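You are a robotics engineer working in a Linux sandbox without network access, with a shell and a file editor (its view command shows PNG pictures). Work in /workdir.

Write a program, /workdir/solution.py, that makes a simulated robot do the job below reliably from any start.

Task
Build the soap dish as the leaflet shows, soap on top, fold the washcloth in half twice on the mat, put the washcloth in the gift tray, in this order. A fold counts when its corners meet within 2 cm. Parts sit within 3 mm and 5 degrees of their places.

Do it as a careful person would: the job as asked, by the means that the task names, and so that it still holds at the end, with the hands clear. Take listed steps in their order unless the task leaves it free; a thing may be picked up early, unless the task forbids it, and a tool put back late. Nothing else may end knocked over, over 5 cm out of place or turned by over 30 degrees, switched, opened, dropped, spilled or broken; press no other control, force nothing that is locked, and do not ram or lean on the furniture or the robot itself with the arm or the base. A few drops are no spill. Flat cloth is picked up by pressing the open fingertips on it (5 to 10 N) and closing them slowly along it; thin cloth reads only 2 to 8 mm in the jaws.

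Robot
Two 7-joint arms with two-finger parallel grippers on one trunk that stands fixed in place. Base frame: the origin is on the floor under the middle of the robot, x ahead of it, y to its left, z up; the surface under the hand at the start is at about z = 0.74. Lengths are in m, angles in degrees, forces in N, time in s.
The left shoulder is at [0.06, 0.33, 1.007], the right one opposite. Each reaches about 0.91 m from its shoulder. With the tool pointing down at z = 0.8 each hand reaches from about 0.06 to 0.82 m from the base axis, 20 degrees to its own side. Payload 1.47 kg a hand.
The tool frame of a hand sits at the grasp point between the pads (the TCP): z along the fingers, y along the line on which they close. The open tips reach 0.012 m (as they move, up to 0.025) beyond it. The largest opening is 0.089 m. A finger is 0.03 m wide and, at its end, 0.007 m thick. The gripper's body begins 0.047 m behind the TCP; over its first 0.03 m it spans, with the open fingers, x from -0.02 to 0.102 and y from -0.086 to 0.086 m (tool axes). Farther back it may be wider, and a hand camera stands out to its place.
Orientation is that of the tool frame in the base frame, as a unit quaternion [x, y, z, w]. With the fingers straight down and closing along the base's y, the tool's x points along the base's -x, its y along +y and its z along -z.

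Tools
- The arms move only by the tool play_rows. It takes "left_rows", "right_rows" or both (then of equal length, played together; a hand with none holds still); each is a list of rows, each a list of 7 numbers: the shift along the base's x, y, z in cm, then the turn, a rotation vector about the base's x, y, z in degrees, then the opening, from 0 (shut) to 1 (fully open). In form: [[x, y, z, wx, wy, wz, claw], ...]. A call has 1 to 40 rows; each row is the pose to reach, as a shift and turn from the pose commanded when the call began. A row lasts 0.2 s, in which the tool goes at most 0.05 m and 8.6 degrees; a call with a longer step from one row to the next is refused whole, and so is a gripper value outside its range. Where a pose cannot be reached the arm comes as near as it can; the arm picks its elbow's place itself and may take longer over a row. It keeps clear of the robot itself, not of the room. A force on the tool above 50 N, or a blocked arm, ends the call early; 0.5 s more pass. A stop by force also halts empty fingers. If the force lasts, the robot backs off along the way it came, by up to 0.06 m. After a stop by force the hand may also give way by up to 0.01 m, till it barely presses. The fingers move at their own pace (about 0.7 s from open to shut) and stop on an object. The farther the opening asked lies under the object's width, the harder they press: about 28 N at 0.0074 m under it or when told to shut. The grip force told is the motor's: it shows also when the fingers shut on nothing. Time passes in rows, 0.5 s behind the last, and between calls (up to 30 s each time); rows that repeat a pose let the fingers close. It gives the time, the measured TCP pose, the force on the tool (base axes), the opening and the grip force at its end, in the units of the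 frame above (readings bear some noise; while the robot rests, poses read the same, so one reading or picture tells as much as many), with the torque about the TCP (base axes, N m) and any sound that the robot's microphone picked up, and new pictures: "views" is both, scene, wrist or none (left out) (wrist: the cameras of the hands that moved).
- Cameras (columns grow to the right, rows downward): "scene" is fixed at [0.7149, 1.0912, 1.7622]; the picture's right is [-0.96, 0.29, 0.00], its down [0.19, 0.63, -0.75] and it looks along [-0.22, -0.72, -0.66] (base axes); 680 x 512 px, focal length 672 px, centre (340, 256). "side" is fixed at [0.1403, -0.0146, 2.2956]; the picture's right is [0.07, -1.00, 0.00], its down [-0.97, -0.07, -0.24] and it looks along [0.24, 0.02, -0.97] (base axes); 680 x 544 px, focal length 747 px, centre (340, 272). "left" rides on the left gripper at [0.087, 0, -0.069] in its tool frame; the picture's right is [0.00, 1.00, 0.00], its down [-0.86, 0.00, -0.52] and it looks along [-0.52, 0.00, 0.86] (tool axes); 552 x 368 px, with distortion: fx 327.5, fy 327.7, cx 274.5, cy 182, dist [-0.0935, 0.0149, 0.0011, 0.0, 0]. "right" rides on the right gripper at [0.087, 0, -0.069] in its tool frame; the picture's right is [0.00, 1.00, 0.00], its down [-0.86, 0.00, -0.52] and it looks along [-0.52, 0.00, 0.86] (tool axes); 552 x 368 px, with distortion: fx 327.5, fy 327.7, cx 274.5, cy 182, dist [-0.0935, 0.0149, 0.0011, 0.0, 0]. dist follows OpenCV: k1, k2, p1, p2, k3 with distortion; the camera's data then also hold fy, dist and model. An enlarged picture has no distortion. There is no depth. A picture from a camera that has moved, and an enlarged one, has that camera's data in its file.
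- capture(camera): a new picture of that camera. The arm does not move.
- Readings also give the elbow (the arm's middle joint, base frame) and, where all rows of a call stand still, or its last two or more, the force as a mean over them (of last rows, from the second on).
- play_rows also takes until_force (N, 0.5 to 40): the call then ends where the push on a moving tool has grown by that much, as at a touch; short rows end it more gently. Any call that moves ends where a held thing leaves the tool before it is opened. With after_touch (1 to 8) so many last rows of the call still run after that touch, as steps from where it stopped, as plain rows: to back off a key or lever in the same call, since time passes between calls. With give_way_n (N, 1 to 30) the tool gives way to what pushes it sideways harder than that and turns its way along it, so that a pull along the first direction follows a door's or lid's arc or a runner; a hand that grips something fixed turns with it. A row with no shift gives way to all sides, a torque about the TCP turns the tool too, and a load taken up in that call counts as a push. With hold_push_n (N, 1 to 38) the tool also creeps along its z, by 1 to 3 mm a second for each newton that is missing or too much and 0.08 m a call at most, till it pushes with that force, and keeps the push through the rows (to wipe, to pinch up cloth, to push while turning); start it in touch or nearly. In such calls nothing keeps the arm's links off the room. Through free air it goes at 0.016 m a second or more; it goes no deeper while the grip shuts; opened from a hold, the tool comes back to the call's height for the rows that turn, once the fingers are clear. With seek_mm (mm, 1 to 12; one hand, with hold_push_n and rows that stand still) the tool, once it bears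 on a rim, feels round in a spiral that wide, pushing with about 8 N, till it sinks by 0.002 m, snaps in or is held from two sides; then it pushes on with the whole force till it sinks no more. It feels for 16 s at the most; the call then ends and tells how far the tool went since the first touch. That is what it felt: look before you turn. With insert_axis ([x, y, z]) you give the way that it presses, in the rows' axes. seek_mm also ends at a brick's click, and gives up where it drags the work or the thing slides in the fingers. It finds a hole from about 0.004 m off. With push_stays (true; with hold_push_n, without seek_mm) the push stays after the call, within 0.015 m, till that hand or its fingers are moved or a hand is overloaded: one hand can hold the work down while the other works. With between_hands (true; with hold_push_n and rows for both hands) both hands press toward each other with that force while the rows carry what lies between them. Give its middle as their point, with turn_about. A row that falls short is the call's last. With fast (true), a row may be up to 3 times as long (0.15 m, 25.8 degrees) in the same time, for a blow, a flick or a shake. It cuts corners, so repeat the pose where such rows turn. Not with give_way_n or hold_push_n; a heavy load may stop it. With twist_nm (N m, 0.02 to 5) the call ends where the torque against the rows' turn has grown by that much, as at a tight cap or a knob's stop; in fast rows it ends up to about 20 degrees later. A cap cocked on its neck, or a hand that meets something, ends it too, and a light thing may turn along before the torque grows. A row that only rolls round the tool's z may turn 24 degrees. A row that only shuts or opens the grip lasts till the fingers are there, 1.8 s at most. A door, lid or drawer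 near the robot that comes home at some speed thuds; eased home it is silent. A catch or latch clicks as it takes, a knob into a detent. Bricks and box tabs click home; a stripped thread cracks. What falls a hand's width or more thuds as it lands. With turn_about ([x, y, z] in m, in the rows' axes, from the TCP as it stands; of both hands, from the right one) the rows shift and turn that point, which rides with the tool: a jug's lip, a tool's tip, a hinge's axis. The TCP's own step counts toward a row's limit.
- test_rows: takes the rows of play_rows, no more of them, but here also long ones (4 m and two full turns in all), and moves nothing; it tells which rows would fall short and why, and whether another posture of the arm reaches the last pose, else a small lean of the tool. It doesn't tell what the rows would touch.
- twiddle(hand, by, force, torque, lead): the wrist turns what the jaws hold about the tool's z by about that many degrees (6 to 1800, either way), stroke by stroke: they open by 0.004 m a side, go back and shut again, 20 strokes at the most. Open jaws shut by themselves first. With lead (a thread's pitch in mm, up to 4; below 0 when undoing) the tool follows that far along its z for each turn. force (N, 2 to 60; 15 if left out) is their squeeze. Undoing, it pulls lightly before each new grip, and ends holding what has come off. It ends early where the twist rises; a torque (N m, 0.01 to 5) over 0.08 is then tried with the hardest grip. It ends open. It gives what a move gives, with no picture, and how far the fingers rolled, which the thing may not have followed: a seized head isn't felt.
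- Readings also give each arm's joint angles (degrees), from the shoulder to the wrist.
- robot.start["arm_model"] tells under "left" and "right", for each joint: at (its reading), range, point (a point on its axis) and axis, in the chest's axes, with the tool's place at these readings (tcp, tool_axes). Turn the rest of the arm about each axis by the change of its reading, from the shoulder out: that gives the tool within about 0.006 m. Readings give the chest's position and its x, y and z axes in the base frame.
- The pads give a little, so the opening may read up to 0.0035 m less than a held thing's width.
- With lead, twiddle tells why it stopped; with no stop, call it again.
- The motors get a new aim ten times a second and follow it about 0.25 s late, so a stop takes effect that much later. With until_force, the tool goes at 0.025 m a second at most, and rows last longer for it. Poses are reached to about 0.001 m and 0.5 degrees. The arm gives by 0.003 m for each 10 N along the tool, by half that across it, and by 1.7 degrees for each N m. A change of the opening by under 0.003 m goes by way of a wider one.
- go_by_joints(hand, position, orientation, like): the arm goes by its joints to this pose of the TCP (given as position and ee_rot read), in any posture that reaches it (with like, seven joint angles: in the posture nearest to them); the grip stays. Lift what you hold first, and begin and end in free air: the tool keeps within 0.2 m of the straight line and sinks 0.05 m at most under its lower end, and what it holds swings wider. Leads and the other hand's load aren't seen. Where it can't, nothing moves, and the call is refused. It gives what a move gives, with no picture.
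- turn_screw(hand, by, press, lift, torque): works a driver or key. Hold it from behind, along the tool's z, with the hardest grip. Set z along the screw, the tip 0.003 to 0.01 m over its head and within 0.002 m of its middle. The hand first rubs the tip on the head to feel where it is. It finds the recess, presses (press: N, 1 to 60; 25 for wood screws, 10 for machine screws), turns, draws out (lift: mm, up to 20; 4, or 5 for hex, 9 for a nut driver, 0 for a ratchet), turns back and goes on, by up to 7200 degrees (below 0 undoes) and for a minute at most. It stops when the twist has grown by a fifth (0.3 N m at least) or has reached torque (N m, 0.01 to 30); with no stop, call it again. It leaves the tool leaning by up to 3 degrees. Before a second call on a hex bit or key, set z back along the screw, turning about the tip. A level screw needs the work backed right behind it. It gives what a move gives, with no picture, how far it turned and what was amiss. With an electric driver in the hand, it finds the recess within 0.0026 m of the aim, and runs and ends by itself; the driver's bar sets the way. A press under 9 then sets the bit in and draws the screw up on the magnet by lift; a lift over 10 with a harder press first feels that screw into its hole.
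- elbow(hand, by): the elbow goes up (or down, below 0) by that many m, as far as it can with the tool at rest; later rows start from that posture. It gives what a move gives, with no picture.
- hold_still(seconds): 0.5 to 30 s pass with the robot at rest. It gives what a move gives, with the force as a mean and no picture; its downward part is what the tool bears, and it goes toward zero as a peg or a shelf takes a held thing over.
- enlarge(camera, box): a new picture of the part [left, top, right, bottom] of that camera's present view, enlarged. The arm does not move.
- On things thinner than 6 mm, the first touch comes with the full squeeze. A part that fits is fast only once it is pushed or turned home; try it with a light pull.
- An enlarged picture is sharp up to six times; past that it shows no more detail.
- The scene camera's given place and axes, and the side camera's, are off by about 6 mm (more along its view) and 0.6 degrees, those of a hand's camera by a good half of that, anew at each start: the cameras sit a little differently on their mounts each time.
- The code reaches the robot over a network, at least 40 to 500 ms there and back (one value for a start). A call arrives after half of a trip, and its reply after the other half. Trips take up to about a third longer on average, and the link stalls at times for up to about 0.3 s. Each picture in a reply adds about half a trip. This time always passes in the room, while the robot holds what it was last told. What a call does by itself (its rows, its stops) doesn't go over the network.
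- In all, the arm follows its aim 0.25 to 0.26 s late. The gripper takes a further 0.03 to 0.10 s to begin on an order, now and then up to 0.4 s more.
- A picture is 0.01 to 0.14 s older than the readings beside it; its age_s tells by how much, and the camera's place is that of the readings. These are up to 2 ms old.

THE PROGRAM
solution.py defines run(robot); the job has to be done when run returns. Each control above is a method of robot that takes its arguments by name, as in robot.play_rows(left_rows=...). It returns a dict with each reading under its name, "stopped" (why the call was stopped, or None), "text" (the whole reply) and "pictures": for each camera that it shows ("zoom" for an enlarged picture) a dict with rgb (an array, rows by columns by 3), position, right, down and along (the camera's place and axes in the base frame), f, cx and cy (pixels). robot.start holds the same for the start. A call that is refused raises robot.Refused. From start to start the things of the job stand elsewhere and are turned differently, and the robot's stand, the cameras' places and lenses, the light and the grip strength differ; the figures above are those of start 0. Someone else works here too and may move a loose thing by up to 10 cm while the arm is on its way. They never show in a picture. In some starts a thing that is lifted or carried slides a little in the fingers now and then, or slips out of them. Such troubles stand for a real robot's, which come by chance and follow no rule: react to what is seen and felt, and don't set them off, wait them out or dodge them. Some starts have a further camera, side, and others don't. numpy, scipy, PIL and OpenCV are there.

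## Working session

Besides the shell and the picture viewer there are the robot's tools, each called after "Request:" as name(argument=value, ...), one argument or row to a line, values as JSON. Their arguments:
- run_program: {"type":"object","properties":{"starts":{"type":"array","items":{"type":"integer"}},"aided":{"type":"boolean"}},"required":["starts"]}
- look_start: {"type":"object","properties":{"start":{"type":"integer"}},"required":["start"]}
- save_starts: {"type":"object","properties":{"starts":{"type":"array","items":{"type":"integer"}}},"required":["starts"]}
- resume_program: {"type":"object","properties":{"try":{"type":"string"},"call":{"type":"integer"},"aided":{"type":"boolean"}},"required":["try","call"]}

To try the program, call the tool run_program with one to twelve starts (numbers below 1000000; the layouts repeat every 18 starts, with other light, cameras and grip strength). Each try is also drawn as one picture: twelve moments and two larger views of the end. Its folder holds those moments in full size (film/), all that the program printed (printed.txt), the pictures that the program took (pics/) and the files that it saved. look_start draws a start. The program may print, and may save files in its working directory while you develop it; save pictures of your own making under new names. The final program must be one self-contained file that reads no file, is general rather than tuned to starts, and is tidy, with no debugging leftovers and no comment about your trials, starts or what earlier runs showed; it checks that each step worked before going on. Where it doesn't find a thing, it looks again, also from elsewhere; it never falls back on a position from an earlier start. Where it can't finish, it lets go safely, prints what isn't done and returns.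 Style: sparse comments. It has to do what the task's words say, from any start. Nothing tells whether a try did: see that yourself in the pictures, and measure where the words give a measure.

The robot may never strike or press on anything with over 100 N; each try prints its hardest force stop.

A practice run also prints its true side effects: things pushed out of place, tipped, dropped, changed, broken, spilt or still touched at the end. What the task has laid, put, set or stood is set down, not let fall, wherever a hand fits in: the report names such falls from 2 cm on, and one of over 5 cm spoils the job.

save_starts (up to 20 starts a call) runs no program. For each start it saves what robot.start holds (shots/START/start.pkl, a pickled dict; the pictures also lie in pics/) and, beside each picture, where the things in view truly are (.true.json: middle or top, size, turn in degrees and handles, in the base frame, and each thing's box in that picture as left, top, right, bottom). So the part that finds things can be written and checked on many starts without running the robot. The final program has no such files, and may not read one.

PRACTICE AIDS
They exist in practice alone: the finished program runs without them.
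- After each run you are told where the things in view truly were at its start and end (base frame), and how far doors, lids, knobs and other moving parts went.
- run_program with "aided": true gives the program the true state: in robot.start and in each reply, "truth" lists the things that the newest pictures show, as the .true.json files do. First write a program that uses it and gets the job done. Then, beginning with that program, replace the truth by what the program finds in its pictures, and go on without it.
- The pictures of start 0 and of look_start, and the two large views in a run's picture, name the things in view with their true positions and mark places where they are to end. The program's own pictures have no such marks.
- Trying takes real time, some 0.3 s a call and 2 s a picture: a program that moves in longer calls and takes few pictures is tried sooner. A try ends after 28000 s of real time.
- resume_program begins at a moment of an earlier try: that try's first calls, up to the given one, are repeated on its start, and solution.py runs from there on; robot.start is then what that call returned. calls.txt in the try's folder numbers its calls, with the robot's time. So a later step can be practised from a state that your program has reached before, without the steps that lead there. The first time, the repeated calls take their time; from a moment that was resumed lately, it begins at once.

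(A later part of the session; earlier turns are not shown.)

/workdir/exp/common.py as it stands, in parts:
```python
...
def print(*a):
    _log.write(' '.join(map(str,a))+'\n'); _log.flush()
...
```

```bash
cd /workdir; python3 - <<'E'
import numpy as np, itertools
D={400:([[422,-314],[420,-311],[413,-319],[416,-321]],[640,-427],[639,-425]),
402:([[624,-271],[619,-264],[624,-265],[629,-274]],[515,-305],[514,-304]),
403:([[410,-305],[412,-302],[402,-304],[402,-304]],[640,-386],[640,-385]),
404:([[447,-452],[453,-447],[442,-457],[446,-457]],[452,-333],[451,-332]),
405:([[497,-335],[498,-335],[511,-332],[501,-329]],[518,-199],[518,-200]),
406:([[491,-279],[481,-277],[481,-275],[493,-277]],[404,-370],[406,-371]),
407:([[550,-544],[549,-540],[552,-553],[552,-550]],[627,-636],[626,-636]),
408:([[476,-379],[475,-382],[474,-391],[470,-392]],[656,-210],[656.8,-210.3]),
409:([[475,-318],[460,-313],[461,-316],[466,-323]],[481,-577],[480,-577]),
410:([[339,-654],[352,-649],[354,-647],[352,-650]],[430,-553],[430,-552]),
411:([[722,-239],[718,-237],[704,-242],[715,-248]],[509,-381],[510,-381])}
for k,(c,s,d) in D.items():
    c=np.array(c); print(k, round(max(np.linalg.norm(a-b) for a,b in itertools.combinations(c,2)),1), round(np.linalg.norm(np.subtract(s,d)),1))
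E
tail -25 runs/085_start401/calls.txt; ls runs/085_start401/pics | tail -12; sed -n 1120,1260p solution.py
```

```text
400 10.8 2.2
402 14.1 1.4
403 10.2 1.0
404 14.9 1.4
405 14.3 1.0
406 12.2 2.2
407 13.3 1.0
408 14.3 0.9
409 15.8 1.0
410 16.6 1.0
411 18.2 1.0
186 403.2 s play_rows
187 404.1 s play_rows
188 405.2 s play_rows
189 406.0 s play_rows
190 408.4 s play_rows
191 410.9 s play_rows
192 414.2 s play_rows
193 415.3 s elbow
194 418.0 s play_rows
195 421.5 s play_rows
196 424.1 s play_rows
197 427.2 s play_rows
198 429.1 s elbow
199 431.9 s play_rows
200 434.3 s play_rows
201 437.4 s play_rows
202 438.5 s play_rows
203 439.3 s play_rows
204 440.3 s play_rows
205 441.2 s play_rows
206 442.2 s play_rows
207 443.0 s play_rows
208 444.1 s play_rows
209 444.9 s play_rows
210 447.3 s play_rows
230_left.json
230_left.png
234_right.json
234_right.png
236_left.json
236_left.png
237_left.json
237_left.png
240_right.json
240_right.png
241_right.json
241_right.png
            if sum(s.score > 0.75 for s in self.slats) >= len(POCKETS) - len(self.filled):
                break

    def grips(self, hand, spot, depth, pitch):
        poses = (grip_pose(spot, spot.yaw + flip, pitch, depth) for flip in (0, 180))
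        return [p for p in poses if self.feasible(hand, p) and self.feasible(hand, p.level(CRUISE))]

    def least_pitch(self, hand, spot, depth):
        return next((abs(pitch) for pitch in PITCHES if self.grips(hand, spot, depth, pitch)), 99)

    def plan_carry(self, hand, spot, target, depth, most=99):
        """Poses to take a thing up and to set it down, with the same pitch of the hand and the least turning."""
        for pitch in (pitch for pitch in PITCHES if abs(pitch) <= most):
            pairs = list(itertools.product(self.grips(hand, spot, depth, pitch), self.grips(hand, target, depth, pitch)))
            if pairs:
                return min(pairs, key=lambda pair: abs(wrist_turn(hand, pair[0]) - wrist_turn(hand, pair[1]))
                           + 0.3 * sum(abs(wrist_turn(hand, p) - 180) for p in pair))
        return None

    def sight(self, hand, slat, grasp, depth):
        """Hovers over a slat until it lies where the hand expects it; gives its place, the grasp and the view."""
        pitch = float(np.dot(grasp.lean, heading(grasp.yaw)))
        for _ in range(4):
            view = self.look_from(hand, grasp.raised(0.065, width=0.07))
            found = self.find_slat(view, slat)
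            if not found:
                break
            steady = dist(found.p, slat.p) < 0.015 and abs(wrap(found.yaw - slat.yaw, 180)) < 12
            slat = found
            grasp = grip_pose(slat, grasp.yaw + wrap(slat.yaw - grasp.yaw, 180), pitch, depth)
            if not self.feasible(hand, grasp):
                break
            if steady:
                return replace(slat, yaw=grasp.yaw), grasp, view
        raise Failed("a slat is not where it was")

    def take(self, hand, spot, size, grasp, width, leeway=0.003):
        self.move(hand, grasp.raised(0.035, width=width), grasp.raised(0.02))
        if self.lower(hand, grasp, step=0.005) and self.pose(hand).p[2] > grasp.p[2] + leeway:
            raise Blocked("something is in the fingers' way")
        self.settle(hand, grasp.level(max(grasp.p[2], self.pose(hand).p[2] - 0.001)), 0.001, 2)
        self.move(hand, *[replace(self.aim[hand], width=w) for w in (size[1] + 0.008, size[1] + 0.002, size[1] - 0.004, 0, 0)], views="wrist")
        if abs(self.opening(hand) - size[1] + 0.0005) > leeway:
            raise Failed("the grip missed")
        return Load.taken(size, spot, self.pose(hand))

    def holds(self, hand, load):
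        self.held[hand] = load
        if self.opening(hand) < load.size[1] - 0.004:
            del self.held[hand]
            self.doubtful = self.doubtful or self.tray.outside(self.pose(hand).p, TRAY) < 0.06
            raise Failed("a part slipped out of the fingers")

    def carry(self, hand, load, goal, **options):
        """Carries the load low over the table to that pose."""
        self.raise_elbow(hand)
        now = self.aim[hand]
        way = np.linspace(now.p[:2], goal.p[:2], 30)
        over_cloth = len(self.cloth_points) and np.linalg.norm(way[:, None] - self.cloth_points, axis=-1).min() < 0.045
        below = now.p[2] - load.frame(now)[0][2] + load.size[2]
        z = max(below + (0.803 if over_cloth else CARRY_Z), goal.p[2])
        for path, more in (([now.level(z, width=None), goal.level(z)], {"step": 0.035}), ([goal, goal], {"step": 0.01, **options})):
            reply = self.move(hand, *path, **more)
            self.holds(hand, load)
            if reply["stopped"] or not self.arrived(hand, path[-1], 0.015):
                raise Failed("the arm was held up while carrying")
        return reply

    def release(self, hand, load):
        self.held.pop(hand, None)
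        self.grip({hand: load.size[1] + 0.0055}, rows=2)
        self.move(hand, self.aim[hand].raised(0.05), step=0.015)

    def set_down(self, hand, load, spot):
        goal = load.pose_at(spot)
        self.carry(hand, load, goal.raised(0.012))
        self.lower(hand, goal.raised(-0.006), 5, 0.003)
        self.release(hand, load)

    def free_spots(self):
        """Places for a slat on the mat, clear of other things, the handiest first."""
        for x, y, yaw in itertools.product((-0.11, -0.06, 0, 0.05), (0, 0.05, 0.1, -0.05, 0.13, -0.1), (90, 45, 135, 0)):
            spot = Spot(self.mat.point(x, y, SLAT[2]), yaw, size=SLAT)
            line = np.array([spot.point(t) for t in np.linspace(-0.044, 0.044, 7)])
            if (self.tray.outside(line, TRAY).min() > 0.045 and all(s.outside(line, SLAT).min() > 0.04 for s in self.slats)
                    and (spot.outside(self.cloth_points, SLAT) > 0.04).all()):
                yield spot

    def find_slat(self, view, near):
        """The slat nearest to that place, upright or tipped on its side."""
        found = [s for s in find_slats(view, self.mat, self.tray, near.p, 0.1, 0.0015) if dist(s.p, near.p) < 0.05]
        if not found:
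            return None
        rough = min(found, key=lambda s: dist(s.p, near.p) - 0.03 * s.score)
        floor = self.floor_under(rough.p)
        upright, tipped = (replace(refine(view, shape, replace(rough, p=at(rough.p, floor + size[2])), 0.007, 6, 0.0003), size=size)
                           for shape, size in ((SLAT_RIM, SLAT), (TIPPED_RIM, TIPPED_SLAT)))
        slat = tipped if tipped.score > upright.score + 0.05 else upright
        return slat if slat.score > 0.4 else None

    def slide_off(self, hand, slat, grasp):
        """Presses on a slat that the fingers cannot get round, and slides it to its freer side."""
        def room(side):
            beside = np.array([slat.point(x, side * 0.025) for x in (-0.03, 0, 0.03)])
            return min([s.outside(beside, SLAT).min() for s in self.slats] + [self.tray.outside(beside, TRAY).min()])

        way = at(perp(heading(slat.yaw)) * max((1, -1), key=room), 0)
        top = grip_pose(replace(slat, p=slat.p + 0.002 * way), grasp.yaw, float(np.dot(grasp.lean, heading(grasp.yaw))), 0, 0)
        self.move(hand, self.aim[hand].raised(0.025), *[top.raised(0.03)] * 3, top.raised(0.01), step=0.015)
        if self.lower(hand, top.raised(-0.005), 3, 0.003):
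            self.move(hand, self.aim[hand].shifted(0.03 * way), step=0.003, hold_push_n=3.5, insert_axis=[0, 0, -1])

    def take_slat(self, hand, slat, grasp):
        pads = np.array([slat.point(x + slat.local(grasp.p)[0], y * slat.size[1]) for x in (-0.015, 0, 0.015) for y in (-0.5, 0.5)])
        room = min([s.outside(pads, SLAT).min() for s in self.slats] + [abs(self.tray.outside(pads, TRAY)).min()])
        try:
            load = self.take(hand, slat, slat.size, grasp, slat.size[1] + float(np.clip(room - 0.007, 0.007, 0.024)))
        except Blocked:
            if any(dist(slat.p, p) < 0.01 for p in self.blocked):
                self.slide_off(hand, slat, grasp)
            self.blocked.append(slat.p)
            raise
        load = load.as_taken(self.view(hand, self.last), self.pose(hand))
        if not load:
            raise Failed("a slat lies badly in the fingers")
        return load

    def uncover(self, hand, slat, grasp, view):
        """Draws a slat out by its bare end if the cloth is in the fingers' way; gives its new place."""
        xs = np.arange(-0.044, 0.045, 0.004)
        cloth = view.sample(view.green, view.project([[slat.point(x, y, -0.004) for x in xs] for y in np.linspace(-0.018, 0.018, 7)])) > 0.5
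        if not (cloth[3].any() or cloth[:, np.abs(xs) < 0.021].any()):
            return None
        bare, way = max((0.004 * cloth.any(0)[::-way].argmax(), way) for way in (1, -1))
        out = at(heading(slat.yaw) * way, 0)
        load = self.take(hand, slat, slat.size, grasp.shifted(out * min(0.064 - bare, 0.048)), slat.size[1] + 0.012)
        self.move(hand, self.aim[hand].raised(0.002), self.aim[hand].shifted(out * (0.105 - bare) + UP * 0.002), step=0.012)
        self.release(hand, load)
        return replace(slat, p=slat.p + out * (0.105 - bare))

    def stand_up(self, hand, slat, grasp):
```

View /workdir/runs/085_start401/film.png

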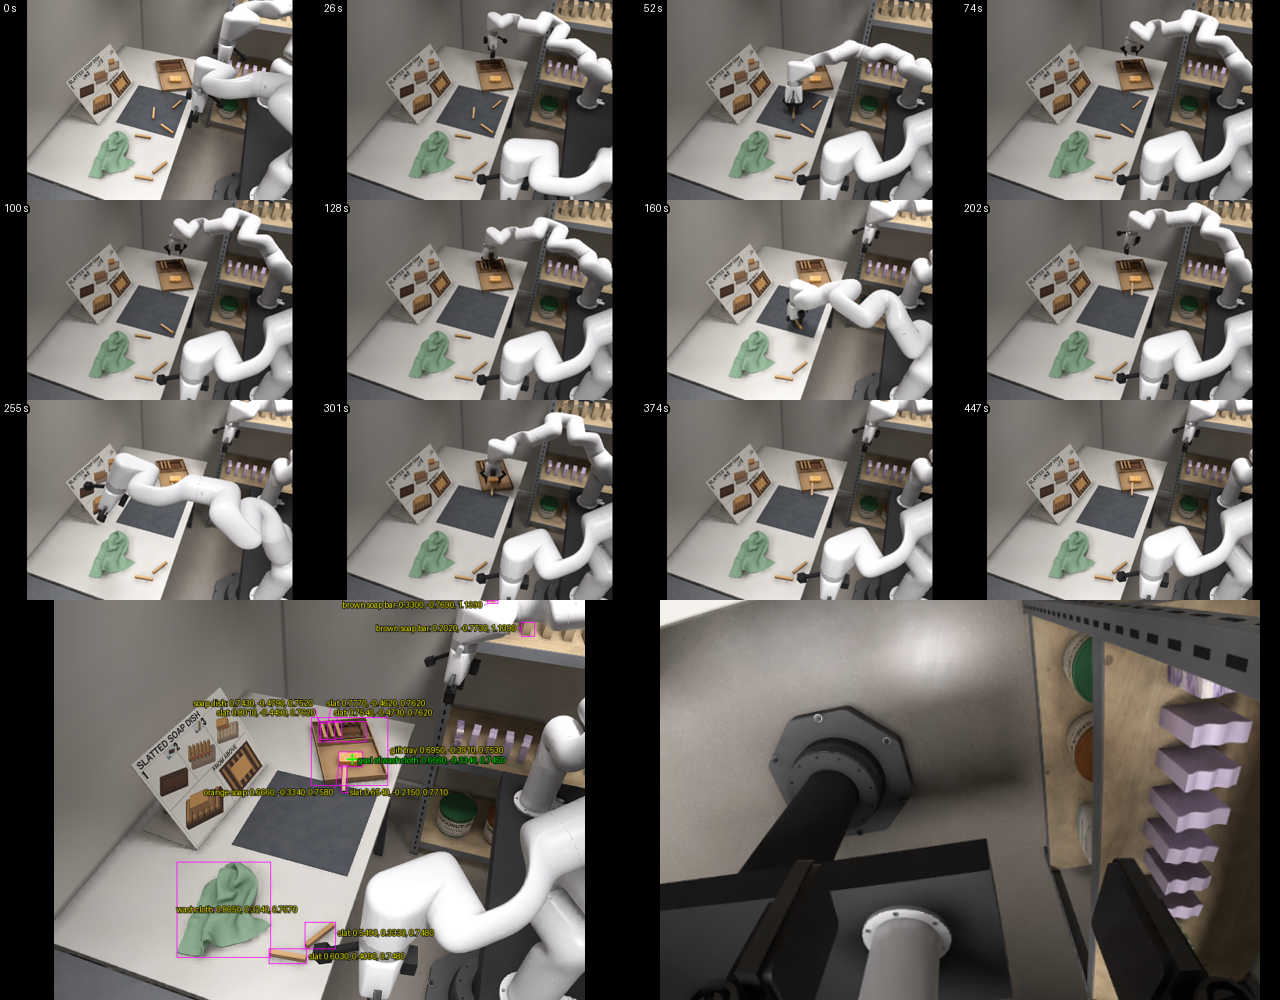

